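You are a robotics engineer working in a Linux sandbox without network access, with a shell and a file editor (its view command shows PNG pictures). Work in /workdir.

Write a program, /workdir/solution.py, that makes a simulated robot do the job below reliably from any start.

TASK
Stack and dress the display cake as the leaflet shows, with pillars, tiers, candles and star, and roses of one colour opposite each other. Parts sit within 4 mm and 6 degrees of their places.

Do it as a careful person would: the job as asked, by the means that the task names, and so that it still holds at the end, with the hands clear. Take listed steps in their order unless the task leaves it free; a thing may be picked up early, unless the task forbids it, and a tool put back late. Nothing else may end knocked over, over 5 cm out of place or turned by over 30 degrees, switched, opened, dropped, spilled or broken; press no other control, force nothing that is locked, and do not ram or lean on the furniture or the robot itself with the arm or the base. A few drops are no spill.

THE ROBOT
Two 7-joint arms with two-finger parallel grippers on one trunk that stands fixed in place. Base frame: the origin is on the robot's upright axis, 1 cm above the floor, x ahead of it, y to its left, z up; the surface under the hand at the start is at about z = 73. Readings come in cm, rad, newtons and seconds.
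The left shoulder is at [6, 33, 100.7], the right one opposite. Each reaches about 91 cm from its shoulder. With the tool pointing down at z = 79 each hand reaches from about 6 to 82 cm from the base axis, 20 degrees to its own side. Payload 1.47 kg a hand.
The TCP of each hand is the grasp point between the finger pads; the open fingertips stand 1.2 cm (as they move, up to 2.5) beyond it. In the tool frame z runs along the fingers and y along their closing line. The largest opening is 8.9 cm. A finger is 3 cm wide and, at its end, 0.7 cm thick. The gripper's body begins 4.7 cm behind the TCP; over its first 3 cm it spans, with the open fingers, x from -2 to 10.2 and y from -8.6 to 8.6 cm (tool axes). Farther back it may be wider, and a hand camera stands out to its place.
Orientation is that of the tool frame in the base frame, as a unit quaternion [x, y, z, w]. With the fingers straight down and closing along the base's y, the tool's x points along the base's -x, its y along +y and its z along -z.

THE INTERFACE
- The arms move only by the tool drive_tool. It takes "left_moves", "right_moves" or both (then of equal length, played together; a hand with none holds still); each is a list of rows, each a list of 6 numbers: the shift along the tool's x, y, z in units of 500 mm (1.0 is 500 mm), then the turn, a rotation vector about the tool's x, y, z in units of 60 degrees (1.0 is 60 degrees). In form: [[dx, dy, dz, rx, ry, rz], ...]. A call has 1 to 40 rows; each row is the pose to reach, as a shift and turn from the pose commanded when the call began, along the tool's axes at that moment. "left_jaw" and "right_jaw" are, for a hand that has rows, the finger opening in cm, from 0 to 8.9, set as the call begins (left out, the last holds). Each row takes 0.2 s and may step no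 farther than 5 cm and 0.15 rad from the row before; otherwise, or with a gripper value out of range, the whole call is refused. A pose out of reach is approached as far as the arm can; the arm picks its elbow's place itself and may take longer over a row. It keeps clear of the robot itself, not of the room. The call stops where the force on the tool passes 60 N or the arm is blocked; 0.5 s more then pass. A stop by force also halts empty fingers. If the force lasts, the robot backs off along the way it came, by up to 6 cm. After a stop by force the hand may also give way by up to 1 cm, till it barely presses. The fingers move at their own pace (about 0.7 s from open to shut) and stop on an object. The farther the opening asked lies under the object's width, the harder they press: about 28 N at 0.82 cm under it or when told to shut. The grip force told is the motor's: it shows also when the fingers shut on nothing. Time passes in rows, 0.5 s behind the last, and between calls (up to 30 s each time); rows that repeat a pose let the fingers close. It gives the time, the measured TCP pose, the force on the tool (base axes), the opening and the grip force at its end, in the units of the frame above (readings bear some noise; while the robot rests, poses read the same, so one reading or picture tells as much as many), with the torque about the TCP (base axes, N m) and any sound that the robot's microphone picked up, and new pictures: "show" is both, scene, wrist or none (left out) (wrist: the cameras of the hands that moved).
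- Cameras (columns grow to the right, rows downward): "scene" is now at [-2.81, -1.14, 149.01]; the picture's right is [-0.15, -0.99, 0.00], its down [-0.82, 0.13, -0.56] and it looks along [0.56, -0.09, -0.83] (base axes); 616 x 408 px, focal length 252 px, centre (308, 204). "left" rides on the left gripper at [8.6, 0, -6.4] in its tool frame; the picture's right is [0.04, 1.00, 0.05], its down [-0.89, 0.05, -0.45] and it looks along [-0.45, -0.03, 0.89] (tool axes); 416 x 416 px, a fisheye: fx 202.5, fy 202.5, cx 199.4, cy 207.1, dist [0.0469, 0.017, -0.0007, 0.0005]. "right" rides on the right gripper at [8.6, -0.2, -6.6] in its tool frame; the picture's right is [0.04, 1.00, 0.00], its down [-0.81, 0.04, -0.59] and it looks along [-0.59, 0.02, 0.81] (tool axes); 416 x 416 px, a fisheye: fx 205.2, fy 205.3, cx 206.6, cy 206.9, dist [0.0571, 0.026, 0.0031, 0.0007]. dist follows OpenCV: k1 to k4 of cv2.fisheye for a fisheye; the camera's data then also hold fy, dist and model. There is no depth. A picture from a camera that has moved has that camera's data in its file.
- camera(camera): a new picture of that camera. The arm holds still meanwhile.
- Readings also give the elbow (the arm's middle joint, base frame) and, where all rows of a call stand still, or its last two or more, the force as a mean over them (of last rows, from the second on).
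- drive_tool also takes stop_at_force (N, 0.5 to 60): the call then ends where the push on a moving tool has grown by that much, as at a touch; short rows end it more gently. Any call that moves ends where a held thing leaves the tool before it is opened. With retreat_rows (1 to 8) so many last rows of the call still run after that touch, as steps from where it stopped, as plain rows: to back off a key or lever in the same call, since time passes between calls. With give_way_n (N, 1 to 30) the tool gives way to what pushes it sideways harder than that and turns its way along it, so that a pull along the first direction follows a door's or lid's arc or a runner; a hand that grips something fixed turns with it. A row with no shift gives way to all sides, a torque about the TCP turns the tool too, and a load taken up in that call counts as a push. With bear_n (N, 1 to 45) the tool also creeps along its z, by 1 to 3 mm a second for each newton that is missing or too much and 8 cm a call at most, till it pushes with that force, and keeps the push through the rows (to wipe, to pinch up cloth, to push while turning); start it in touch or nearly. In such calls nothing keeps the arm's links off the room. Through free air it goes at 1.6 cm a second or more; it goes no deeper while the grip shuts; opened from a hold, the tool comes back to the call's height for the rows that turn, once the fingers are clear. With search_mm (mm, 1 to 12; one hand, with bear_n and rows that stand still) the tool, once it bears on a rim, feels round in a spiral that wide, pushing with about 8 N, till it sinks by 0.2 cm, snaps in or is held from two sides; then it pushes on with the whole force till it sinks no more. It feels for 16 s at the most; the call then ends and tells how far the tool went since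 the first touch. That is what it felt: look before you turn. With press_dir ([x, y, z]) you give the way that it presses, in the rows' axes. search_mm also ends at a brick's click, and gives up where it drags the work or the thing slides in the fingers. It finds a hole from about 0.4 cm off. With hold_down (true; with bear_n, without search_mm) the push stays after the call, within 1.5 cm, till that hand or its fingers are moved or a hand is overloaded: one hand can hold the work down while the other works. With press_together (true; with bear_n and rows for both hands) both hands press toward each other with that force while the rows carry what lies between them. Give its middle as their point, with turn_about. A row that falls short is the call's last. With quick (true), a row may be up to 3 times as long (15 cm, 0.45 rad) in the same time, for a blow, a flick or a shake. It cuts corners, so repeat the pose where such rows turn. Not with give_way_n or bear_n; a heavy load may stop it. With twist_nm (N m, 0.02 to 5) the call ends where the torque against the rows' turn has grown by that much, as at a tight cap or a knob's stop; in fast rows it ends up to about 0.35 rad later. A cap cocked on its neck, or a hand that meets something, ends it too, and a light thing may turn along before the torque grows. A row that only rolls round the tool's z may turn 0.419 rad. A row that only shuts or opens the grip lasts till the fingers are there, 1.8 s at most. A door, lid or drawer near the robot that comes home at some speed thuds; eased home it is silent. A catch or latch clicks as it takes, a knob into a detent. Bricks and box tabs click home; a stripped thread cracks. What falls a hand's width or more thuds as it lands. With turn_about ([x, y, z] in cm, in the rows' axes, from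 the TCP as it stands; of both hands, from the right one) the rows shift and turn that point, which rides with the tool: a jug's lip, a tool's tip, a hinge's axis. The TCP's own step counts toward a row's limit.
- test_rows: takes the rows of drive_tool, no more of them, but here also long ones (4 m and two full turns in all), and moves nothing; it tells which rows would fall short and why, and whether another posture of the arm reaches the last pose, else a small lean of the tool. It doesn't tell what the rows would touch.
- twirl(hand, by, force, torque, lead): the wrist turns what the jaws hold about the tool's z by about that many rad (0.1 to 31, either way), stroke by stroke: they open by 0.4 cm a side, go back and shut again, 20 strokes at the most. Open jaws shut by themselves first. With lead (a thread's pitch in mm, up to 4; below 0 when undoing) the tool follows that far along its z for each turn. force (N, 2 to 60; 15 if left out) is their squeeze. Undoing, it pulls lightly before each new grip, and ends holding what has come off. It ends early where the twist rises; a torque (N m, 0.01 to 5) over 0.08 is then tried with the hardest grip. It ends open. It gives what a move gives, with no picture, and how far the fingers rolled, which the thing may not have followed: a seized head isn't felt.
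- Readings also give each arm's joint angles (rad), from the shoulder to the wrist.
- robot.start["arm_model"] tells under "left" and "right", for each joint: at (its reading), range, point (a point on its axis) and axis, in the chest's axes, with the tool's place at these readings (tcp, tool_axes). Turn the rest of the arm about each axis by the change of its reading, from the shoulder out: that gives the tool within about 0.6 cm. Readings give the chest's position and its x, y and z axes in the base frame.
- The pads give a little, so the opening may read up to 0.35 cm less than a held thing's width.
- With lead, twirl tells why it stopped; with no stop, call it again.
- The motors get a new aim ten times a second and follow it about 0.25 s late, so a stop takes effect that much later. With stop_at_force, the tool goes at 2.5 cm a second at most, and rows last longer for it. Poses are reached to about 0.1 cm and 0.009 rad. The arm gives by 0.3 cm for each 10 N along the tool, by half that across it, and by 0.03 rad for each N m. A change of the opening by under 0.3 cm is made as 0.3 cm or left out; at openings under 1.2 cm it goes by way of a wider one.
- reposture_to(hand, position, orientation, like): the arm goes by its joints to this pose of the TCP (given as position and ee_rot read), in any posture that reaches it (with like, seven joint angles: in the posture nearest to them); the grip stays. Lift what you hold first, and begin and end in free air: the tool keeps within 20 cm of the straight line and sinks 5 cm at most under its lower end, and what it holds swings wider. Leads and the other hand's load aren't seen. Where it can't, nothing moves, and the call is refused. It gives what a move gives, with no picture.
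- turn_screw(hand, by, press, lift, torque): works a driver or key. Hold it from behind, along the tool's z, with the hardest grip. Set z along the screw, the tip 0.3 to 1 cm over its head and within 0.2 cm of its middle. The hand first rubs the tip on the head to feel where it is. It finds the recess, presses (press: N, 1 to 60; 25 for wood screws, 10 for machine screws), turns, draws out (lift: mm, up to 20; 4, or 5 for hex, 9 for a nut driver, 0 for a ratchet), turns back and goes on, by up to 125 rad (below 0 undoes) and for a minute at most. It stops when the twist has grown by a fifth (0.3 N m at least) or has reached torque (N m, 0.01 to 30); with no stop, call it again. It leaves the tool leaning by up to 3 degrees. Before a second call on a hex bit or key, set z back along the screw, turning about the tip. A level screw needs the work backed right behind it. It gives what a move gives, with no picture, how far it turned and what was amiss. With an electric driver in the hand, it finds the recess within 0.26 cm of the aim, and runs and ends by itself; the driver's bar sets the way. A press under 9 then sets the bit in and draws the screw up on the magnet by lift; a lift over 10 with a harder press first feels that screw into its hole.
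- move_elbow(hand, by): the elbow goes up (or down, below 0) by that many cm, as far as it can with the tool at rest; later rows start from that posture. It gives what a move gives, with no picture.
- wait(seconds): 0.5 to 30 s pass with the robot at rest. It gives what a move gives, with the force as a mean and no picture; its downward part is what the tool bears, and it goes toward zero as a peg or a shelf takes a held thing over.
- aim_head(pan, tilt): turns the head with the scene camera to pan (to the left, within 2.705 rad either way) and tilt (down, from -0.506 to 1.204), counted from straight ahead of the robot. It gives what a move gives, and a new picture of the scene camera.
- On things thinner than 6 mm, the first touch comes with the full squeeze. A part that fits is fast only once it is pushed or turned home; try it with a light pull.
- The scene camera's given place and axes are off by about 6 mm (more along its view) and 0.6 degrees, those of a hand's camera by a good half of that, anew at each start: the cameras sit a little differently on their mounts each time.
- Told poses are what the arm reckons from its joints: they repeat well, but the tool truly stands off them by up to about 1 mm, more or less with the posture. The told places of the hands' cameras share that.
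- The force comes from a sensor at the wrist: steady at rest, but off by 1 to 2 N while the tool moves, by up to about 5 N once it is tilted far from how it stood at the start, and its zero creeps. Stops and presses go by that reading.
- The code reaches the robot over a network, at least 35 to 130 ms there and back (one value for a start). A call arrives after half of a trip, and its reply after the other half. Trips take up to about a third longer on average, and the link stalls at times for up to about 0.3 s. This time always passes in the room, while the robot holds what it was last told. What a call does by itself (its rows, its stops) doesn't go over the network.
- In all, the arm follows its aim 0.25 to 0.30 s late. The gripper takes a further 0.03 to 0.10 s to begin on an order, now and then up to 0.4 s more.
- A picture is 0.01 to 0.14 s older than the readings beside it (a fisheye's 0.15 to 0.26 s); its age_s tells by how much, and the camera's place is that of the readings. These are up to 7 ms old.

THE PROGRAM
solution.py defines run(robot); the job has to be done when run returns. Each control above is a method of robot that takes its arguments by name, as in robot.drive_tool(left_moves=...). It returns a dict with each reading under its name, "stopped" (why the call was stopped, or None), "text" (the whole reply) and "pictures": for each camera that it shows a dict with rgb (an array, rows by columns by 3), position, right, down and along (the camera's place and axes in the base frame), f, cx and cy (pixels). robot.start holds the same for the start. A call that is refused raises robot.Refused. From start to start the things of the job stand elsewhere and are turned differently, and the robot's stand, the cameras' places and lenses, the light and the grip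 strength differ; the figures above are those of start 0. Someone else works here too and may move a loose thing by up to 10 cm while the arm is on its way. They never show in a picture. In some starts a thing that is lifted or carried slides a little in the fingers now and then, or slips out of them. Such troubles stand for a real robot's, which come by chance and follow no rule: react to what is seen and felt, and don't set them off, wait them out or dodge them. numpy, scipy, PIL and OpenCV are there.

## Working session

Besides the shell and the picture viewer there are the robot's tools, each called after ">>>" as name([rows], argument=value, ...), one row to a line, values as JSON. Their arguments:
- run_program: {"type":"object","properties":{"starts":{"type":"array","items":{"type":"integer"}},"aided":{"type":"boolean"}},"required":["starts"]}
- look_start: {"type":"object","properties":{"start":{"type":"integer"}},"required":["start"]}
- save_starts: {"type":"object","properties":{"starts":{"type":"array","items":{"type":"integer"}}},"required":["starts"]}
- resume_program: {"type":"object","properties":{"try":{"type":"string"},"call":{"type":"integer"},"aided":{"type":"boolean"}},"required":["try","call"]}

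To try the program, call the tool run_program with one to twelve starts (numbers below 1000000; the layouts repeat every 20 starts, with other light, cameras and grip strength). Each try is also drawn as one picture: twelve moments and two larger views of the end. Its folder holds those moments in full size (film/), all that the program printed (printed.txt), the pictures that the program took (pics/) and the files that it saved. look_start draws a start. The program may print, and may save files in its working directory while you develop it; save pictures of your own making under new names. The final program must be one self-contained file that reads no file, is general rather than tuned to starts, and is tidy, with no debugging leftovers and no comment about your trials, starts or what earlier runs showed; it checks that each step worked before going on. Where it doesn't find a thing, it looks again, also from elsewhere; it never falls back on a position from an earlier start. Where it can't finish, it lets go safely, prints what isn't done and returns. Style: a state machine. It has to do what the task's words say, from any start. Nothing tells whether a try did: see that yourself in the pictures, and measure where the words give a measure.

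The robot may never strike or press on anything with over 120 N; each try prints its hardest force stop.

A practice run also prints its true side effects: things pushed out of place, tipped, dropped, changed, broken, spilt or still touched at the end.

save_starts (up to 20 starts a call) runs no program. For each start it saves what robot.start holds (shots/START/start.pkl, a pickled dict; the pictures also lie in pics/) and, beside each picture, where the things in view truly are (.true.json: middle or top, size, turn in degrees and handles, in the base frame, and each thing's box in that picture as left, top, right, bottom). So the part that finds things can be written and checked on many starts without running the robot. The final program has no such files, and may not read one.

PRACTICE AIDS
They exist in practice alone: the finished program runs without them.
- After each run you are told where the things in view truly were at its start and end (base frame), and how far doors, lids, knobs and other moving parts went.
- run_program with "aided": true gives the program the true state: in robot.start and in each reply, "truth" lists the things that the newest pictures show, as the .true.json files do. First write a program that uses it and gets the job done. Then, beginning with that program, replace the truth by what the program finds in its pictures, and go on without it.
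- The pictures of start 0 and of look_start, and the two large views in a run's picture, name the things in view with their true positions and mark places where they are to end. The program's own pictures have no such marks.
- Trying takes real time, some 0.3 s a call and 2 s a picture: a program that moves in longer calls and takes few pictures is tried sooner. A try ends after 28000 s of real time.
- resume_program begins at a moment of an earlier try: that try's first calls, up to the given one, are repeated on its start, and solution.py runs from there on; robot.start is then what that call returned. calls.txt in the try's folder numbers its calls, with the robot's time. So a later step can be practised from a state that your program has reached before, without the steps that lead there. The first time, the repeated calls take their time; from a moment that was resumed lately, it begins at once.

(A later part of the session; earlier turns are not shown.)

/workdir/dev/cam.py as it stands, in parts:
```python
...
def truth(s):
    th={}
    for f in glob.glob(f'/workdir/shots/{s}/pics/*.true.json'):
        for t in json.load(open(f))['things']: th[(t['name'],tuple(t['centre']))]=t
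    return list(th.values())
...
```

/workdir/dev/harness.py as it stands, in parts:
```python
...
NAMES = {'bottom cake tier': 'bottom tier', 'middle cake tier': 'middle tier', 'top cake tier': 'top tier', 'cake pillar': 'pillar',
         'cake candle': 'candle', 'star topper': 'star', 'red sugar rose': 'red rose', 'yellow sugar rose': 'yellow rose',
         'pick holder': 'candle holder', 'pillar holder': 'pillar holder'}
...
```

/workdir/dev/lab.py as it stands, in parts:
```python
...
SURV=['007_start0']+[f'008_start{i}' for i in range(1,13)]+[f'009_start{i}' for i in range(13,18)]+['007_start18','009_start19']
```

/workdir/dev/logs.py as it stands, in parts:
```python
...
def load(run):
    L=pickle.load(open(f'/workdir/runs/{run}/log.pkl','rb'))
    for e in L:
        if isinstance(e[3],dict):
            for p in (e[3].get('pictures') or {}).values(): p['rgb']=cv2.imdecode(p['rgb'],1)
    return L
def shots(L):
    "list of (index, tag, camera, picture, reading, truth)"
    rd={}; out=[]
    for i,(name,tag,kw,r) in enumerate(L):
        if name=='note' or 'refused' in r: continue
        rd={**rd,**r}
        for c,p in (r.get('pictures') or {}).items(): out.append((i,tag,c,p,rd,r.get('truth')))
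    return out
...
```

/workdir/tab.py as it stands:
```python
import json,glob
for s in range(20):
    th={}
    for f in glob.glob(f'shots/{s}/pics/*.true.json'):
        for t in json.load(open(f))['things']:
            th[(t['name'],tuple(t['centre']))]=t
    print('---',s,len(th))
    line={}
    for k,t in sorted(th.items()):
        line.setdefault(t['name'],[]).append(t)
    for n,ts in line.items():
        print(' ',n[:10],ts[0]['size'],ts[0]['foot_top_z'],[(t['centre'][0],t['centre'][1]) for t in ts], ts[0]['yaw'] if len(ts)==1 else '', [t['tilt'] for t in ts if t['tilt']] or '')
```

```bash
cd /workdir && cat src/50_plan.py dev/harness.py dev/survey_run.py dev/lab.py dev/logs.py
```

```text
# ---------------------------------------------------------------------------------- planning

STAND_OFF = 7.0     # how far behind a grip the hand looks at the part
HOVER = 1.6         # how far over its seat a part's foot is aimed


def crowding(centres, radii, obstacles, margin=0.0):
    """For each set of balls a cost that grows as it nears the obstacles; infinite if it touches."""
    cost = np.zeros(len(centres))
    for obstacle in obstacles:
        free = ((obstacle.distance(centres) - 1.15 * radii - 0.05 - margin) / (0.6 + 0.7 * radii)).min(1)
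        cost += np.where(free < 0, np.inf, 10 * np.maximum(1 - free, 0) ** 2)
    return cost


def opening_for(shape):
    return shape.width + 1.6


def grip_on(shape, pitch, offset, bite):
    """The tool's pose in the part's frame: tipped about the closing line, off the pads' middle by
    offset, and with the fingertips that far (bite) beyond the point that they take."""
    return shift(z=shape.grip) @ turn("y", -pitch) @ DOWNWARD @ shift(offset, 0, bite - fingertip(shape.width))


def grips_for(part):
    """Grips on a part as (cost, tool's pose in the part's frame), the best first."""
    shape, options = part.shape, []
    lying = lean(part.pose) > 25
    for pitch, offset in itertools.product(span(90 if lying else 45, 15), (0, 0.7, -0.7)):
        cost = abs(pitch) / 12 + 2 * (pitch < 0) + 4 * abs(offset)
        sine, cosine = np.sin(np.radians(pitch)), np.cos(np.radians(pitch))
        if lying:
            options += [(cost + 5 * (1.5 - bite), grip_on(shape, pitch, offset, bite))
                        for bite in (1.5, 1.1, 0.8, 0.55, 0.35, 0.2)]
        elif not offset or shape.name == "candle":
            bite = (shape.grip - shape.tips - 1.3 * abs(sine) + offset * sine) / cosine
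            if bite > 0.4:
                options.append((cost, grip_on(shape, pitch, offset, bite)))
    return sorted(options, key=lambda option: option[0])


class Planner:
    """Chooses hands, grips and ways that keep clear of everything in the scene."""

    def __init__(self, arms, scene):
        self.arms, self.scene = arms, scene

    def other(self, arm):
        return next(each for each in self.arms if each is not arm)

    def obstacles(self, *left_out):
        return [thing for thing in self.scene.things + self.scene.fixtures if thing not in left_out]

    @staticmethod
    def hand_cost(tools, gap, obstacles):
        """The cost of each row of tool poses (rows, steps, 4, 4) for the hand alone."""
        balls = hand_balls(gap)
        centres = apply(tools, balls[:, :3]).reshape(len(tools), -1, 3)
        return crowding(centres, np.tile(balls[:, 3], tools.shape[1]), obstacles)

    @staticmethod
    def arm_cost(arm, tools, cost, obstacles):
        """Adds to each row's finite cost what its worst pose costs the arm."""
        cost, open_rows = cost.copy(), np.isfinite(cost)
        if open_rows.any():
            joints, strain = arm.solve(tools[open_rows].reshape(-1, 4, 4))
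            strain += crowding(*arm.arm_balls(joints), obstacles)
            cost[open_rows] += strain.reshape(-1, tools.shape[1]).max(1)
        return cost

    def stance_costs(self, arms, tools, gap, lift, obstacles):
        """For each arm, the cost of working at each tool pose, with the ways up and back from it."""
        steps = np.stack([tools, tools @ shift(z=-STAND_OFF), shift(z=lift) @ tools,
                          tools @ shift(z=-1.5), tools @ shift(z=-4), shift(z=lift / 2) @ tools], 1)
        cost = np.where(tools[:, 2, 2] < 0.05, 0.5 * (1 + tools[:, 0, 0]), np.inf)
        open_rows = np.isfinite(cost)
        if open_rows.any():
            cost[open_rows] += self.hand_cost(steps[open_rows], gap, obstacles)
        return [self.arm_cost(arm, steps[:, :3], cost, obstacles) for arm in arms]

    def hover_height(self, part, seat):
        """How far over its seat the part hangs free of its neighbours."""
        heights = part.shape.peg + HOVER + np.arange(8.0)
        skin = apply(shift(z=heights) @ seat.pose, part.shape.points[::7])
        free = np.min([thing.distance(skin).min(1) for thing in self.obstacles(part)], 0)
        return heights[np.argmax(free > 1.0)]

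    def choose_grip(self, part, seat):
        """The best (cost, arm, tool's pose in the part's frame) to take the part to its seat."""
        shape, obstacles = part.shape, self.obstacles(part)
        angles = np.arange(0, 360, 180 if shape.name == "star" else 15)
        matching = (angles[:, None] - angles) % (shape.period or 15) == 0
        spins, hover, best = turn("z", angles), self.hover_height(part, seat), (np.inf, None, None)
        for cost, grip in grips_for(part):
            if cost + 1 > best[0]:
                break
            tools = part.pose @ spins @ grip
            level = np.abs(tools[:, 2, 1]) < 0.2
            takes = self.stance_costs(self.arms, tools[level], opening_for(shape), shape.peg + 1.5, obstacles)
            if not np.isfinite(takes).any():
                continue
            gives = self.stance_costs(self.arms, seat.pose @ shift(z=shape.drop) @ spins @ grip, shape.width + 1, hover,
                                      obstacles)
            for arm, take, give in zip(self.arms, takes, gives):
                total = cost + take + np.where(matching, give, np.inf).min(1)[level]
                total += 0.03 * abs(part.middle[1] - arm.pivots[0, 1])
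                if total.min() < best[0]:
                    best = (total.min(), arm, spins[level][total.argmin()] @ grip)
        return best

    def choose_spin(self, arm, seat):
        """The turn about its seat's axis in which the held part is best put in."""
        part = arm.load
        spins = turn("z", np.arange(0, 360, part.shape.period or 5))
        tools = seat.pose @ shift(z=part.shape.drop) @ spins @ inv(part.local)
        cost, = self.stance_costs([arm], tools, part.shape.width + 1, self.hover_height(part, seat),
                                  self.obstacles(part))
        cost += 0.4 * norm(rotation_vector(inv(arm.pose) @ tools), axis=1)
        if not np.isfinite(cost.min()):
            raise Trouble(f"no room to put the {part.shape.name} in")
        return spins[cost.argmin()]

    def viewpoints(self, arm, point, aims):
        """Tool poses, turned unlike each other, that have the point at these places in the tool frame."""
        ahead, aside, spin = grid((-15, 0, 15, 30, 45), span(22, 22), np.arange(0, 360, 30))
        turned = shift(*point) @ turn("x", aside) @ turn("y", -ahead) @ turn("z", spin) @ DOWNWARD
        chosen, novelty = [], np.full(len(turned), 3.0)
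        for aim in aims:
            tools = turned @ inv(shift(*aim))
            joints, cost = arm.solve(tools)
            cost += crowding(*arm.balls(joints, WIDE_OPEN), self.obstacles() + [self.other(arm)], 1.5)
            cost += np.hypot(ahead, aside) / 20 + 0.5 * tools[:, 0, 0] - 5 * novelty
            pick = np.argmin(cost)
            if np.isfinite(cost[pick]):
                chosen.append((joints[pick, 6], tools[pick]))
                novelty = np.minimum(novelty, norm(turned - turned[pick], axis=1) @ (1, 0, 1.5, 0))
        return [tool for _, tool in sorted(chosen, key=lambda choice: choice[0])]

    def route(self, arm, goal):
        """Poses and postures that lead to the goal over what stands between, no higher than need be."""
        obstacles = self.obstacles(arm.load) + [self.other(arm)]
        here, gap, best = arm.pose, arm.read("finger_gap"), (np.inf, None)
        lowest = min(here[2, 3], goal[2, 3])
        for rise, pull in itertools.product(np.arange(0, 44, 4), (0, 0.12, 0.25)):
            detour = 0.2 * rise + 15 * pull
            if detour > best[0]:
                continue
            stops = [shift(*(pull * (arm.pivots[0] - end[:3, 3])[:2]), max(lowest + rise - end[2, 3], 0)) @ end
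                     for end in (here, goal) if pull or lowest + rise > end[2, 3] + 1]
            stops = np.array(stops + [goal])
            joints, strain = arm.solve(stops)
            if not np.isfinite(strain[:-1]).all():
                continue
            postures = np.vstack([arm.read("joint angles"), joints])
            path = np.vstack([np.linspace(a, b, 3 + int(np.abs((b - a) * (30, 30, 30, 30, 20, 20, 8)).max()))
                              for a, b in zip(postures, postures[1:])])
            centres, radii = arm.balls(path, gap)
            free = np.array([(obstacle.distance(centres) - radii).min(1) for obstacle in obstacles])
            wanted = np.minimum(np.minimum(free[:, 0], free[:, -1]), 2.5) - 0.1
            short = np.maximum(wanted - free.min(1), 0)
            if (short <= np.maximum(0.5 * wanted, 0.1)).all() and detour + 5 * short.sum() < best[0]:
                best = (detour + 5 * short.sum(), list(zip(stops, joints)))
        if best[1] is None:
            raise Trouble(f"no clear way for the {arm.side} hand")
        return best[1]

    def travel(self, arm, goal):
        for stop, joints in self.route(arm, goal):
            try:
                stopped = arm.swing(stop, joints)
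            except Trouble:
                stopped = arm.glide(stop, 15.0)
            if stopped:
                raise Trouble(f"the {arm.side} arm was stopped: {stopped}")
        if norm((goal - arm.pose)[:3, 3]) > 1:
            raise Trouble(f"the {arm.side} hand fell short")

    def park(self, arm):
        """Take the hand to its own side, from where its camera overlooks the table."""
        x, y, z = arm.pivots[0]
        goal = shift(x + 24, y + 3, z + 7) @ turn("z", -30 * np.sign(y)) @ DOWNWARD
        if norm((goal - arm.pose)[:3, 3]) > 1:
            self.travel(arm, goal)




# ================================================================= development harness
import pickle as _pickle, time as _time, traceback as _tb
NAMES = {'bottom cake tier': 'bottom tier', 'middle cake tier': 'middle tier', 'top cake tier': 'top tier', 'cake pillar': 'pillar',
         'cake candle': 'candle', 'star topper': 'star', 'red sugar rose': 'red rose', 'yellow sugar rose': 'yellow rose',
         'pick holder': 'candle holder', 'pillar holder': 'pillar holder'}


class Proxy:
    def __init__(self, robot):
        self._r, self.start, self.Refused = robot, robot.start, robot.Refused
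        self.log, self.tag, self.truth = [('start', '', {}, self._pack(robot.start))], '', []

    def _pack(self, reply):
        reply = dict(reply)
        if reply.get('pictures'):
            reply['pictures'] = {k: {**p, 'rgb': cv2.imencode('.png', p['rgb'])[1]} for k, p in reply['pictures'].items()}
        return reply

    def __getattr__(self, name):
        def call(**kw):
            try:
                reply = getattr(self._r, name)(**kw)
            except self._r.Refused as ex:
                self.log.append((name, self.tag, kw, {'refused': str(ex)}))
                raise
            self.log.append((name, self.tag, kw, self._pack(reply)))
            if reply.get('pictures') and 'truth' in reply:
                self.truth = reply['truth']
            return reply
        return call

    def note(self, what, value):
        self.log.append(('note', self.tag, what, value))

    def save(self):
        _pickle.dump(self.log, open('log.pkl', 'wb'))


class TruthScene:
    def __init__(self, truth):
        self.things, self.fixtures = [], []
        c = [t for t in truth if t['name'] == 'bottom cake tier'][0]
        self.table = c['foot_top_z'][0]
        self.shapes = {n: Shape(n, c['size'][0] / 21) for n in KINDS}
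        for t in truth:
            if t['name'] in NAMES:
                self.things.append(Thing(self.shapes[NAMES[t['name']]], shift(*t['centre'][:2], t['foot_top_z'][0]) @ turn('z', t['yaw'])))
            elif t['name'] == 'leaflet':
                self.fixtures.append(Thing(Solid((t['size'][0] / 2, t['size'][1] / 2, 0, 0, t['size'][2])), shift(*t['centre'][:2], self.table) @ turn('z', t['yaw'])))
        self.cake = [t for t in self.things if t.shape.name == 'bottom tier'][0]
        if not self.fixtures:
            self.fixtures.append(Thing(Solid((10, 25, 0, 0, 29)), shift(c['centre'][0] + 28, c['centre'][1], self.table)))
        self.fixtures.append(Thing(Solid((200, 200, 0, -50, 0)), shift(z=self.table)))
        self.fixtures.append(Thing(Solid((200, 50, 0, 0, 300)), shift(0, -97, 0)))


def run(robot):
    px = Proxy(robot)
    try:
        link = Link(px)
        arms = [Arm(link, s) for s in ('left', 'right')]
        scene = TruthScene(robot.start['truth'])
        pl = Planner(arms, scene)
        px.tag = 'over'
        for a in arms:
            pl.park(a)
        link.call('aim_head', pan=-0.15, tilt=0.92)
        for a in arms:
            a.look()
        C = scene.cake.middle
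        for a, sg in zip(arms, (1, -1)):
            px.tag = 'cal'
            for T in pl.viewpoints(a, C, ((3, 0, 5.5), (7, 6, 10), (3, 0, 8), (7, -6, 10), (-1, 0, 16), (12, 0, 14), (2, 0, 7))):
                pl.travel(a, T); a.glide(a.pose); a.look()
            px.tag = 'side'
            for dx, dy in ((12, 26), (-3, 30), (-16, 20)):
                for T in pl.viewpoints(a, (C[0] + dx, C[1] + sg * dy - 4, scene.table), [(1, 0, 20)]):
                    pl.travel(a, T); a.glide(a.pose); a.look()
            pl.park(a)
    except Exception:
        print(_tb.format_exc())
    px.save()
import glob, sys, time
import logs
exec(''.join(open(f).read() for f in sorted(glob.glob('/workdir/src/*.py'))))
exec(open('/workdir/dev/harness.py').read())
np.set_printoptions(precision=2,suppress=True,linewidth=170)
def get(run):
    L=logs.load(run); cams={c:Camera(c,np.eye(4),np.ones(3)) for c in('scene','left','right')}; V=[]
    for i,tag,c,p,rd,tr in logs.shots(L):
        v=View(p,cams[c]); v.i,v.tag,v.rd,v.truth=i,tag,rd,tr
        v.tools={h:pose(rd[h+'_position'],Rotation.from_quat(rd[h+'_ee_rot']).as_matrix()) for h in('left','right')}
        if c!='scene':
            v.tool=v.tools[c]
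            for hull in hand_hulls(rd[c+'_finger_gap']): v.cover(apply(v.tool,hull))
        V.append(v)
    for e in L:
        if e[0]=='note' and e[2]=='cams':
            for c,(m,g) in e[3]['v'].items(): cams[c].mount,cams[c].gains=m,g
    return L,V,cams
def truths(V):
    th={}
    for v in V:
        for t in v.truth or []:
            if t['name'] in NAMES: th[(t['name'],round(t['centre'][0]/2),round(t['centre'][1]/2))]=t
    return list(th.values())
def tpose(t): return shift(*t['centre'][:2],t['foot_top_z'][0])@turn('z',t['yaw'])
def overlay(v,items,size=400,blockers=(),crop=True,gam=0.7,mask=False):
    uv=[v.project(apply(P,Outline(sh,P,v,[b for b in blockers if norm(b.pose-P)>1e-6]).points)) for sh,P in items]; uv=np.vstack(uv) if uv else np.zeros((0,2))
    if crop and len(uv): m=(uv.max(0)+uv.min(0))/2; w=(uv.max(0)-uv.min(0)).max()*.58+6
    else: m=np.array(v.rgb.shape[1::-1])/2; w=208
    k=size/2/w*(1 if v.fisheye is None else -1)
    src=v.rgb*v.camera.gains
    if mask: src=src+(1-v.usable[...,None])*np.array([0,0,.25])
    im=cv2.warpAffine(src[...,::-1].astype(np.float32),np.array([[k,0,size/2-k*m[0]],[0,k,size/2-k*m[1]]]),(size,size),flags=cv2.INTER_CUBIC)
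    im=(255*im.clip(0,1)**gam).astype(np.uint8)
    for p in size/2+k*(uv-m):
        x,y=np.round(p).astype(int)
        if 0<=x<size and 0<=y<size: im[y:y+2,x:x+2]=(0,255,0)
    cv2.putText(im,f'{v.i} {v.tag}',(3,12),0,0.4,(0,255,255),1)
    return im
SURV=['007_start0']+[f'008_start{i}' for i in range(1,13)]+[f'009_start{i}' for i in range(13,18)]+['007_start18','009_start19']
import pickle, cv2, numpy as np, glob, re, sys
def load(run):
    L=pickle.load(open(f'/workdir/runs/{run}/log.pkl','rb'))
    for e in L:
        if isinstance(e[3],dict):
            for p in (e[3].get('pictures') or {}).values(): p['rgb']=cv2.imdecode(p['rgb'],1)
    return L
def shots(L):
    "list of (index, tag, camera, picture, reading, truth)"
    rd={}; out=[]
    for i,(name,tag,kw,r) in enumerate(L):
        if name=='note' or 'refused' in r: continue
        rd={**rd,**r}
        for c,p in (r.get('pictures') or {}).items(): out.append((i,tag,c,p,rd,r.get('truth')))
    return out
def sheet(ims,cols,out='/workdir/pics/m.png'):
    H=max(i.shape[0] for i in ims);W=max(i.shape[1] for i in ims)
    ims=[cv2.copyMakeBorder(i,0,H-i.shape[0],0,W-i.shape[1],0) for i in ims]
    while len(ims)%cols: ims.append(ims[0]*0)
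    cv2.imwrite(out,np.vstack([np.hstack(ims[i:i+cols]) for i in range(0,len(ims),cols)]))
if __name__=='__main__':
    ims=[]
    for run in sys.argv[1].split(','):
      for i,tag,c,p,rd,tr in shots(load(run)):
        if re.search(sys.argv[2],f'{i} {tag} {c}'):
            im=p['rgb'][...,::-1]
            im=im[::-1,::-1] if c!='scene' else im[:,100:516]
            if len(sys.argv)>5:
                x0,y0,x1,y1=map(int,sys.argv[5].split(',')); im=im[y0:y1,x0:x1]
            sc=float(sys.argv[4]); im=cv2.resize(im,None,fx=sc,fy=sc,interpolation=cv2.INTER_CUBIC if sc>=1 else cv2.INTER_AREA); cv2.putText(im,f'{i} {tag} {c[0]}',(3,14),0,0.45,(0,255,0),1); ims.append(im)
    sheet(ims,int(sys.argv[3]))
```

```bash
cd /workdir && cat dev/t7.py dev/t8.py dev/fake.py; ls runs; cd dev && python logs.py 007_start0,008_start8 'over' 3 1.2 && python - <<'E'
import logs
L=logs.load('007_start0')
for i,tag,c,p,rd,tr in logs.shots(L)[-1:]:
    for t in tr: print({k:v for k,v in t.items() if k not in('box',)})
E
```

```text
from lab import *
import pickle, collections
out={}; stats=collections.defaultdict(list)
for run in SURV:
    L,V,cams=get(run); T=truths(V); c=[t for t in T if t['name']=='bottom cake tier'][0]; s=c['size'][0]/21
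    cake=Thing(Shape('bottom tier',s),tpose(c)); W=[v for v in V if v.camera.name!='scene' and Outline(cake.shape,cake.pose,v,[]).on_hole.sum()>60]
    balance(cake,V[3:]); t0=time.time(); P,s2=calibrate(cake,W)
    print(run,(P-cake.pose)[:3,3],round(100*(s2/s-1),2),[cams[h].mount[:3,3] for h in('left','right')],[cams[h].gains for h in cams],round(time.time()-t0,1))
    out[run]=(cams,P,s2)
    S={n:Shape(n,s2) for n in KINDS}; th=[Thing(S[NAMES[t['name']]],tpose(t)) for t in T]
    for t in th:
        n=t.shape.name
        spots={'bottom tier':[('cream',ring(2,6,7.4)),('cream side',ring(8.55,12,5)),('board',ring(9.8,12,.45)),('ribbon',ring(8.6,12,2)),('table',ring(12,12,0))],'middle tier':[('dowel',ring(.2,2,8.65)),('plate',ring(5.95,8,1.45))],'pillar':[('pillar',ring(0,1,6)),('wood',ring(2,4,3.5))],'candle':[('wax',ring(0,1,5)),('wood',ring(1.7,4,1.8))],'star':[('star',ring(0,1,5.5))],'red rose':[('red',ring(.5,4,2.8))],'yellow rose':[('yellow',ring(.5,4,2.8))]}.get(n,[])
        for k,p in spots:
            p=apply(t.pose,p*s2)
            for v in V:
                if v.tag not in('cal','side'): continue
                ok=v.shows(v.project(p))&(norm(p-v.eye,axis=1)<45)
                for b in th:
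                    if b is not t: ok&=~b.hides(p,v.eye)
                if 'tier' in n or k=='wood': ok&=~t.shape.hides(apply(inv(t.pose),p),apply(inv(t.pose),v.eye[None])[0],0)
                stats[k].append(v.sample(v.project(p)[None])[0][ok])
pickle.dump(out,open('cals.pkl','wb'))
for k,c in stats.items():
    c=np.vstack(c); r,g,b=np.log(c+.02).T; q=[2,10,50,90,98]
    print(f'{k:11s}',len(c),'hue',np.percentile(np.degrees(np.arctan2(g-b,r-g)),q).round(),'str',np.percentile(np.hypot(r-g,g-b),q),'max',np.percentile(c.max(1),q))
from lab import *
import pickle
from scipy.optimize import minimize
B=pickle.load(open('../runs/005_start0/log.pkl','rb'))
print({t['name']:t for s in B for t in s[4] if t['name'] in('leaflet','pick holder','pillar holder')})
C=pickle.load(open('cals.pkl','rb')); ims=[]
for run in [SURV[i] for i in (0,3,11,18)]:
    L,V,cams=get(run)
    for h in cams: cams[h].mount,cams[h].gains=C[run][0][h].mount,C[run][0][h].gains
    P=C[run][1]; W=[v for v in V if v.tag in('cal','side')]
    def plane(x,k=0.25):
        b,a=np.meshgrid(np.arange(28,-28,-k),np.arange(34,-2,-k)); F=shift(P[0,3]+x[0],P[1,3],P[2,3])@turn('z',x[1])@turn('y',x[2])
        return apply(F,np.stack([0*a,b,a],-1).reshape(-1,3)).reshape(*a.shape,3)
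    def mean(p):
        S=[];M=[]
        for v in W: uv=v.project(p); S.append(v.sample(uv)); M.append(v.shows(uv))
        S=np.array(S);M=np.array(M)[...,None]; return (S*M).sum(0)/(M.sum(0)+1e-6)
    def sharp(x):
        m=mean(plane(x,.5)[25:62,28:84]).mean(2); return -(np.diff(m,axis=0)**2).mean()-(np.diff(m,axis=1)**2).mean()
    x=min([(d,y,25) for d in np.arange(14,32,1.) for y in range(-16,17,4)],key=sharp)
    x=minimize(sharp,x,method='Nelder-Mead',options=dict(xatol=.05,initial_simplex=np.array(x)+np.vstack([np.zeros(3),np.diag([1,2,3])]))).x; print(run,x,C[run][2])
    p=plane(x,1/14); im=(mean(p)[...,::-1].clip(0,1)*255).astype(np.uint8).copy()
    for a in range(0,34,5): cv2.line(im,(0,(34-a)*14),(999,(34-a)*14),(255,0,0),1); cv2.putText(im,str(a),(0,(34-a)*14),0,.4,(0,0,255))
    for b in range(-25,26,5): cv2.line(im,((28-b)*14,0),((28-b)*14,999),(255,0,0),1); cv2.putText(im,str(b),((28-b)*14,10),0,.4,(0,0,255))
    ims.append(im)
logs.sheet(ims,2)
import numpy as np, pickle
from scipy.spatial.transform import Rotation as Rot
import kin, cam
class Fake:
    class Refused(Exception): pass
    def __init__(s,st,truth):
        s.start=dict(st); s.start['truth']=truth; s.state=dict(st); s.state.pop('pictures'); s.ch={h:kin.Chain(st,h) for h in('left','right')}; s.n=0; s.width={}; s.miny=0; s.verbose=False
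    def setq(s,h,q):
        tp,tR,P,A=s.ch[h].fk(q); s.state[h+'_joint angles']=list(np.ravel(q)); s.state[h+'_position']=list(tp[0]); s.state[h+'_ee_rot']=list(Rot.from_matrix(tR[0]).as_quat()); s.state[h+'_elbow']=P[0,3]
        if h=='right': s.miny=min(s.miny,P[0,3,1])
    def reply(s): s.n+=1; return {**s.state,'stopped':None,'text':''}
    def reposture_to(s,hand,position,orientation,like):
        for q in np.linspace(s.state[hand+'_joint angles'],like,12): s.setq(hand,q)
        if s.verbose: print('  swing',hand,np.round(position,1),np.round(like,2))
        return s.reply()
    def drive_tool(s,**kw):
        for h in('left','right'):
            if h+'_moves' in kw:
                q=np.array([s.state[h+'_joint angles']]); tp,tR,_,_=s.ch[h].fk(q)
                for r in kw[h+'_moves']:
                    r=np.array(r); p=tp+tR[0]@r[:3]*50; R=tR@Rot.from_rotvec(r[3:]*np.pi/3).as_matrix()
                    for _ in range(2): q=q+s.ch[h].step(q,p,R)
                s.setq(h,q)
                if h+'_jaw' in kw:
                    w=s.width.get(h,0); j=kw[h+'_jaw']; s.state[h+'_finger_gap']=max(j,w); s.state[h+'_finger_force']=20 if j<w else 0.1
        return s.reply()
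    def camera(s,camera): return {'stopped':None,'pictures':{camera:s.start['pictures'][camera]}}
    def aim_head(s,**k): return {**s.reply(),'pictures':{'scene':s.start['pictures']['scene']}}
    def wait(s,**k): return s.reply()
002_start1
003_start0
004_start0
005_start0
006_start0
007_start0
007_start18
008_start1
008_start10
008_start11
008_start12
008_start2
008_start3
008_start4
008_start5
008_start6
008_start7
008_start8
008_start9
009_start13
009_start14
009_start15
009_start16
009_start17
009_start19
{'name': 'bottom cake tier', 'centre': [55.7, -5.3, 76.9], 'size': [22.1, 22.1, 7.8], 'yaw': -65.0, 'tilt': 0, 'foot_top_z': [73.0, 80.8]}
{'name': 'cake pillar', 'centre': [55.7, 24.0, 78.6], 'size': [2.0, 2.0, 9.2], 'yaw': -153.0, 'tilt': 0, 'foot_top_z': [74.0, 83.2]}
{'name': 'cake pillar', 'centre': [61.9, 25.0, 78.6], 'size': [2.0, 2.0, 9.2], 'yaw': 179.0, 'tilt': 0, 'foot_top_z': [74.0, 83.2]}
{'name': 'cake pillar', 'centre': [56.6, 17.8, 78.6], 'size': [2.0, 2.0, 9.2], 'yaw': -95.0, 'tilt': 0, 'foot_top_z': [74.0, 83.2]}
{'name': 'cake pillar', 'centre': [62.9, 18.7, 78.6], 'size': [2.0, 2.0, 9.2], 'yaw': 89.0, 'tilt': 0, 'foot_top_z': [74.0, 83.2]}
{'name': 'yellow sugar rose', 'centre': [42.9, -27.1, 75.0], 'size': [2.9, 2.9, 3.9], 'yaw': -172.0, 'tilt': 0, 'foot_top_z': [73.0, 76.9]}
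{'name': 'red sugar rose', 'centre': [41.6, -10.3, 75.0], 'size': [2.9, 2.9, 3.9], 'yaw': -150.0, 'tilt': 0, 'foot_top_z': [73.0, 76.9]}
{'name': 'yellow sugar rose', 'centre': [59.3, -34.9, 75.0], 'size': [2.9, 2.9, 3.9], 'yaw': -92.0, 'tilt': 0, 'foot_top_z': [73.0, 76.9]}
{'name': 'red sugar rose', 'centre': [38.7, -34.6, 75.0], 'size': [2.9, 2.9, 3.9], 'yaw': 40.0, 'tilt': 0, 'foot_top_z': [73.0, 76.9]}
{'name': 'middle cake tier', 'centre': [39.9, 19.1, 77.6], 'size': [13.1, 13.1, 9.1], 'yaw': -164.0, 'tilt': 0, 'foot_top_z': [73.0, 82.1]}
{'name': 'top cake tier', 'centre': [37.7, -2.3, 75.5], 'size': [5.9, 5.9, 4.8], 'yaw': 32.0, 'tilt': 0, 'foot_top_z': [73.0, 77.9]}
{'name': 'cake candle', 'centre': [56.6, -20.9, 78.3], 'size': [1.4, 1.4, 8.8], 'yaw': -70.0, 'tilt': 0, 'foot_top_z': [73.9, 82.7]}
{'name': 'cake candle', 'centre': [57.5, -26.1, 78.3], 'size': [1.4, 1.4, 8.8], 'yaw': 109.0, 'tilt': 0, 'foot_top_z': [73.9, 82.7]}
{'name': 'cake candle', 'centre': [62.8, -19.8, 78.3], 'size': [1.4, 1.4, 8.8], 'yaw': -161.0, 'tilt': 0, 'foot_top_z': [73.9, 82.7]}
{'name': 'cake candle', 'centre': [64.6, -30.2, 78.3], 'size': [1.4, 1.4, 8.8], 'yaw': -38.0, 'tilt': 0, 'foot_top_z': [73.9, 82.7]}
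{'name': 'star topper', 'centre': [63.7, -25.0, 78.4], 'size': [4.8, 1.3, 8.3], 'yaw': -120.0, 'tilt': 0, 'foot_top_z': [74.2, 82.5]}
```

View /workdir/pics/m.png

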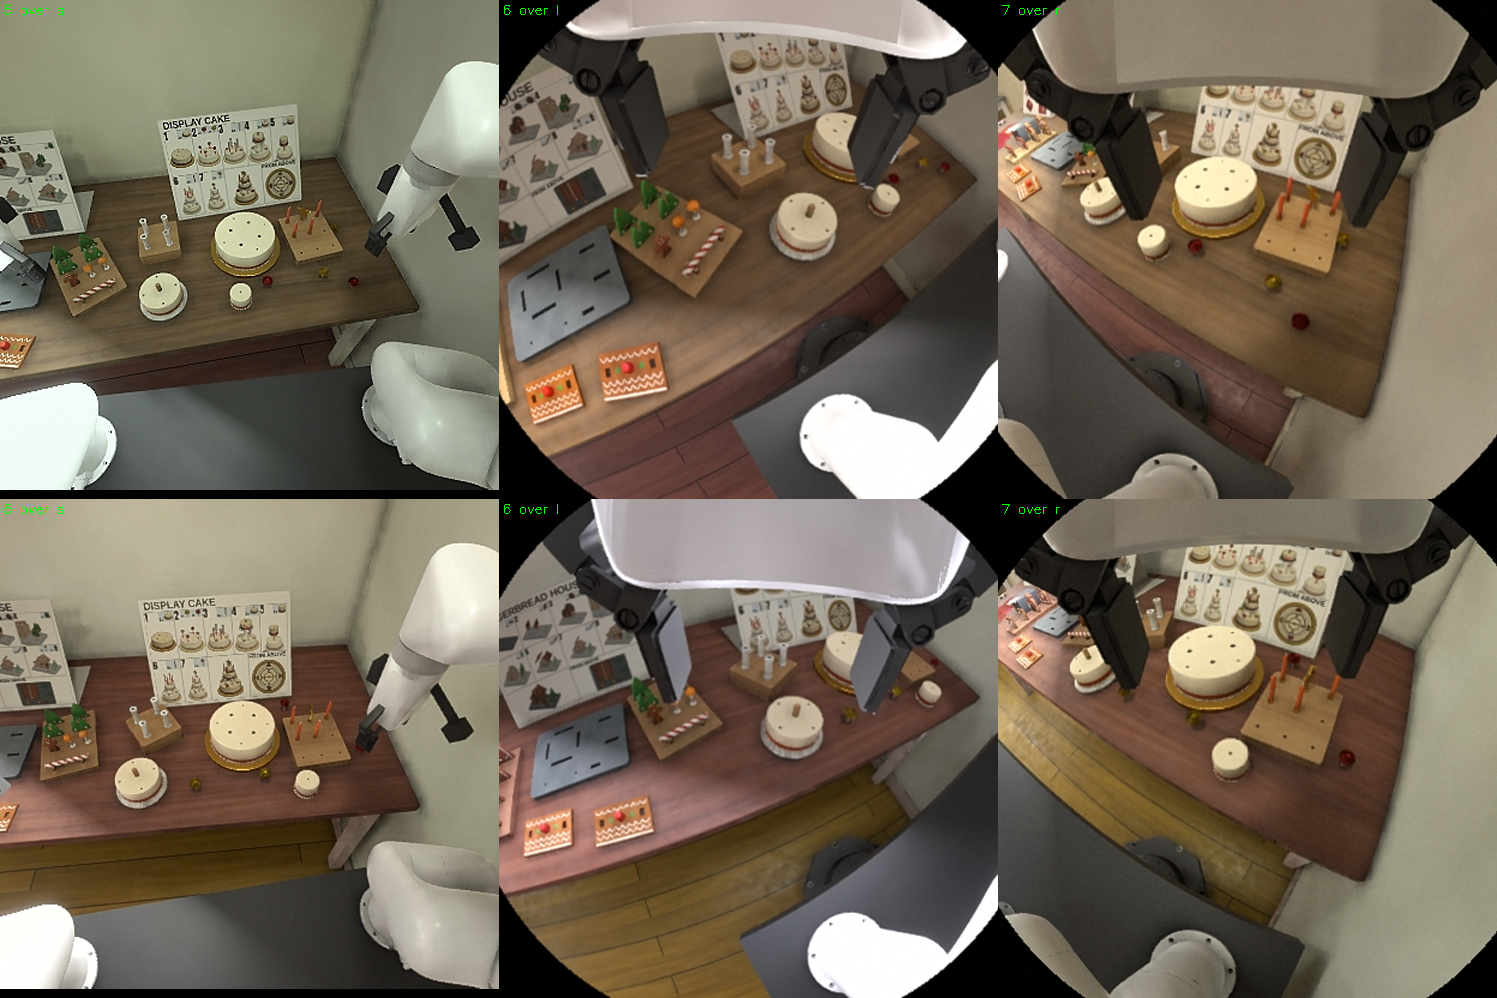

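```bash
cd /workdir/dev && python logs.py 008_start8 'cal|side' 5 0.9; python ../tab.py 2>/dev/null | head -30 | cut -c1-250
```

```text
--- 0 0
--- 1 0
--- 2 0
--- 3 0
--- 4 0
--- 5 0
--- 6 0
--- 7 0
--- 8 0
--- 9 0
--- 10 0
--- 11 0
--- 12 0
--- 13 0
--- 14 0
--- 15 0
--- 16 0
--- 17 0
--- 18 0
--- 19 0
```

View /workdir/pics/m.png

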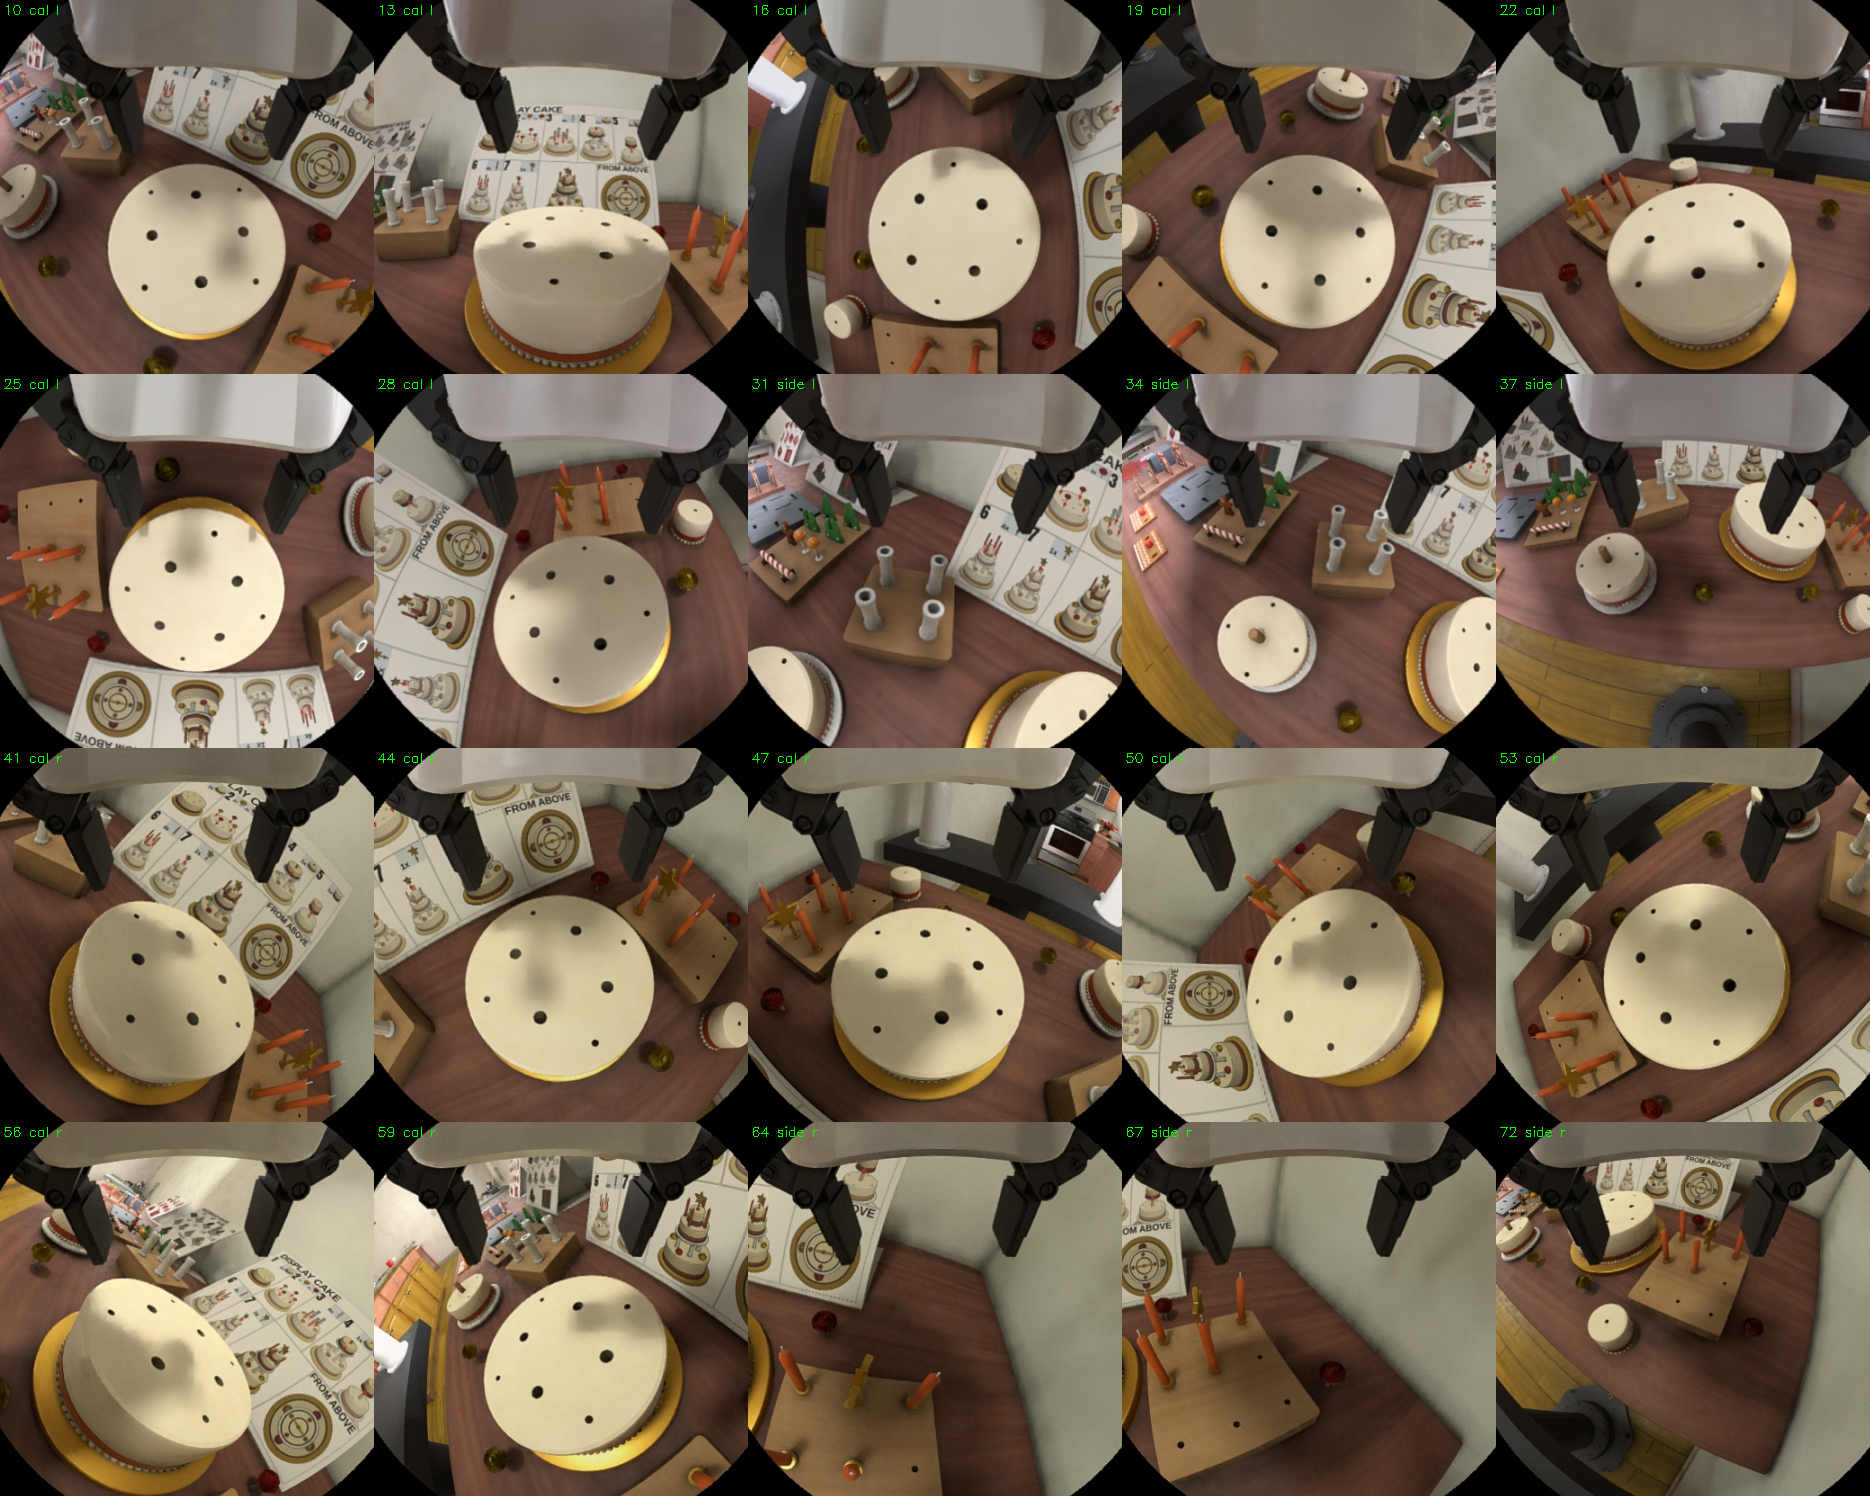

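```bash
cd /workdir/dev && cat > t9.py <<'E'
from lab import *
import cam
for k,run in enumerate(SURV):
    L=logs.load(run); T={}
    for i,tag,c,p,rd,tr in logs.shots(L):
        for t in tr or []: T[(t['name'],round(t['centre'][0]/2),round(t['centre'][1]/2))]=t
    for t in cam.truth(k): T[(t['name'],round(t['centre'][0]/2),round(t['centre'][1]/2))]=t
    T=list(T.values()); C=np.array([t for t in T if t['name']=='bottom cake tier'][0]['centre'][:2])
    if k==0: print({t['name'] for t in T})
    O=[t for t in T if t['name'] not in NAMES and t['name']!='leaflet']
    s=f'{k} C {C} '
    for n in('rose','top cake','middle','pillar','candle'):
        P=np.array([t['centre'][:2] for t in T if n in t['name']]); d=min([norm(P-o['centre'][:2],axis=1).min() for o in O] or [99]); P=P-C
        s+=f'| {n[:3]} x {P[:,0].min():.0f}..{P[:,0].max():.0f} y {P[:,1].min():.0f}..{P[:,1].max():.0f} '
    print(s)
E
python t9.py
```

```text
{'bottom cake tier', 'red sugar rose', 'cake pillar', 'middle cake tier', 'cake candle', 'star topper', 'yellow sugar rose', 'top cake tier'}
0 C [55.7 -5.3] | ros x -17..4 y -30..-5 | top x -18..-18 y 3..3 | mid x -16..-16 y 24..24 | pil x 0..7 y 23..30 | can x 1..9 y -25..-14 
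1 C [58.2 -5.3] | ros x 14..18 y -26..6 | top x -18..-18 y 10..10 | mid x 1..1 y 23..23 | pil x -17..-10 y 22..28 | can x -0..6 y -25..-15 
2 C [57.2 -2.9] | ros x -24..2 y -37..-6 | top x -15..-15 y 6..6 | mid x 6..6 y 22..22 | pil x -19..-13 y 24..30 | can x -5..2 y -25..-16 
3 C [52.  -7.2] | ros x -22..14 y -32..1 | top x -17..-17 y -10..-10 | mid x -6..-6 y 26..26 | pil x 8..14 y 16..22 | can x -5..2 y -24..-15 
4 C [53.3 -3.4] | ros x -17..9 y -38..2 | top x -12..-12 y -26..-26 | mid x -7..-7 y 20..20 | pil x 7..14 y 20..26 | can x 7..13 y -28..-18 
5 C [61.1 -4.8] | ros x -21..23 y -29..6 | top x -18..-18 y -15..-15 | mid x -16..-16 y 23..23 | pil x -1..5 y 16..22 | can x -4..4 y -26..-16 
6 C [57.2 -8.9] | ros x -18..14 y -36..5 | top x -19..-19 y -31..-31 | mid x -9..-9 y 24..24 | pil x -2..6 y -25..-17 | can x 9..16 y 10..22 
7 C [50.4 -1.1] | ros x -25..3 y -39..-13 | top x -18..-18 y -23..-23 | mid x -17..-17 y 21..21 | pil x -4..4 y 20..28 | can x -2..5 y -28..-17 
8 C [57.2 -8.9] | ros x -14..11 y -33..14 | top x -19..-19 y -14..-14 | mid x -12..-12 y 29..29 | pil x 2..11 y 21..30 | can x -4..2 y -26..-15 
9 C [53.  -2.7] | ros x -14..17 y -32..16 | top x -9..-9 y -14..-14 | mid x -7..-7 y 22..22 | pil x 4..10 y 22..28 | can x 7..16 y -24..-16 
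10 C [65.3 -3.4] | ros x -15..4 y -33..-4 | top x -15..-15 y 9..9 | mid x -13..-13 y 23..23 | pil x -8..-0 y -27..-20 | can x 1..12 y 18..25 
11 C [49.8 -4. ] | ros x -23..13 y -21..-2 | top x -19..-19 y -20..-20 | mid x -14..-14 y 26..26 | pil x -8..0 y -30..-22 | can x 3..10 y 18..28 
12 C [64.2  1.7] | ros x -10..4 y -42..-34 | top x -18..-18 y -15..-15 | mid x -11..-11 y 24..24 | pil x 3..11 y 18..26 | can x -1..8 y -28..-18 
13 C [54.3 -0.6] | ros x -8..17 y -38..-17 | top x -18..-18 y -4..-4 | mid x 5..5 y 22..22 | pil x -17..-10 y 19..26 | can x 3..11 y -25..-16 
14 C [48.9 -3.9] | ros x -19..13 y -33..-14 | top x -19..-19 y -10..-10 | mid x -6..-6 y -21..-21 | pil x -23..-16 y 25..33 | can x -8..4 y 16..23 
15 C [ 41.4 -11.7] | ros x -18..21 y -34..-14 | top x -16..-16 y -3..-3 | mid x -9..-9 y 24..24 | pil x 3..11 y 16..24 | can x 3..9 y -27..-17 
16 C [49.3 -3.6] | ros x -20..12 y -31..8 | top x -23..-23 y -13..-13 | mid x -11..-11 y 29..29 | pil x -8..-0 y -27..-19 | can x 4..14 y 16..22 
17 C [ 66.2 -12.6] | ros x -20..8 y -31..-3 | top x -18..-18 y 10..10 | mid x -12..-12 y 23..23 | pil x 4..12 y 18..27 | can x -5..3 y -27..-15 
18 C [67.9 -6.7] | ros x -27..1 y -42..-31 | top x -20..-20 y 4..4 | mid x -19..-19 y -16..-16 | pil x 1..8 y 18..26 | can x -1..6 y -25..-15 
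19 C [ 51.1 -13.1] | ros x -16..16 y -35..-2 | top x -15..-15 y 8..8 | mid x -8..-8 y 29..29 | pil x -11..-4 y -23..-15 | can x 9..16 y 20..32 
```

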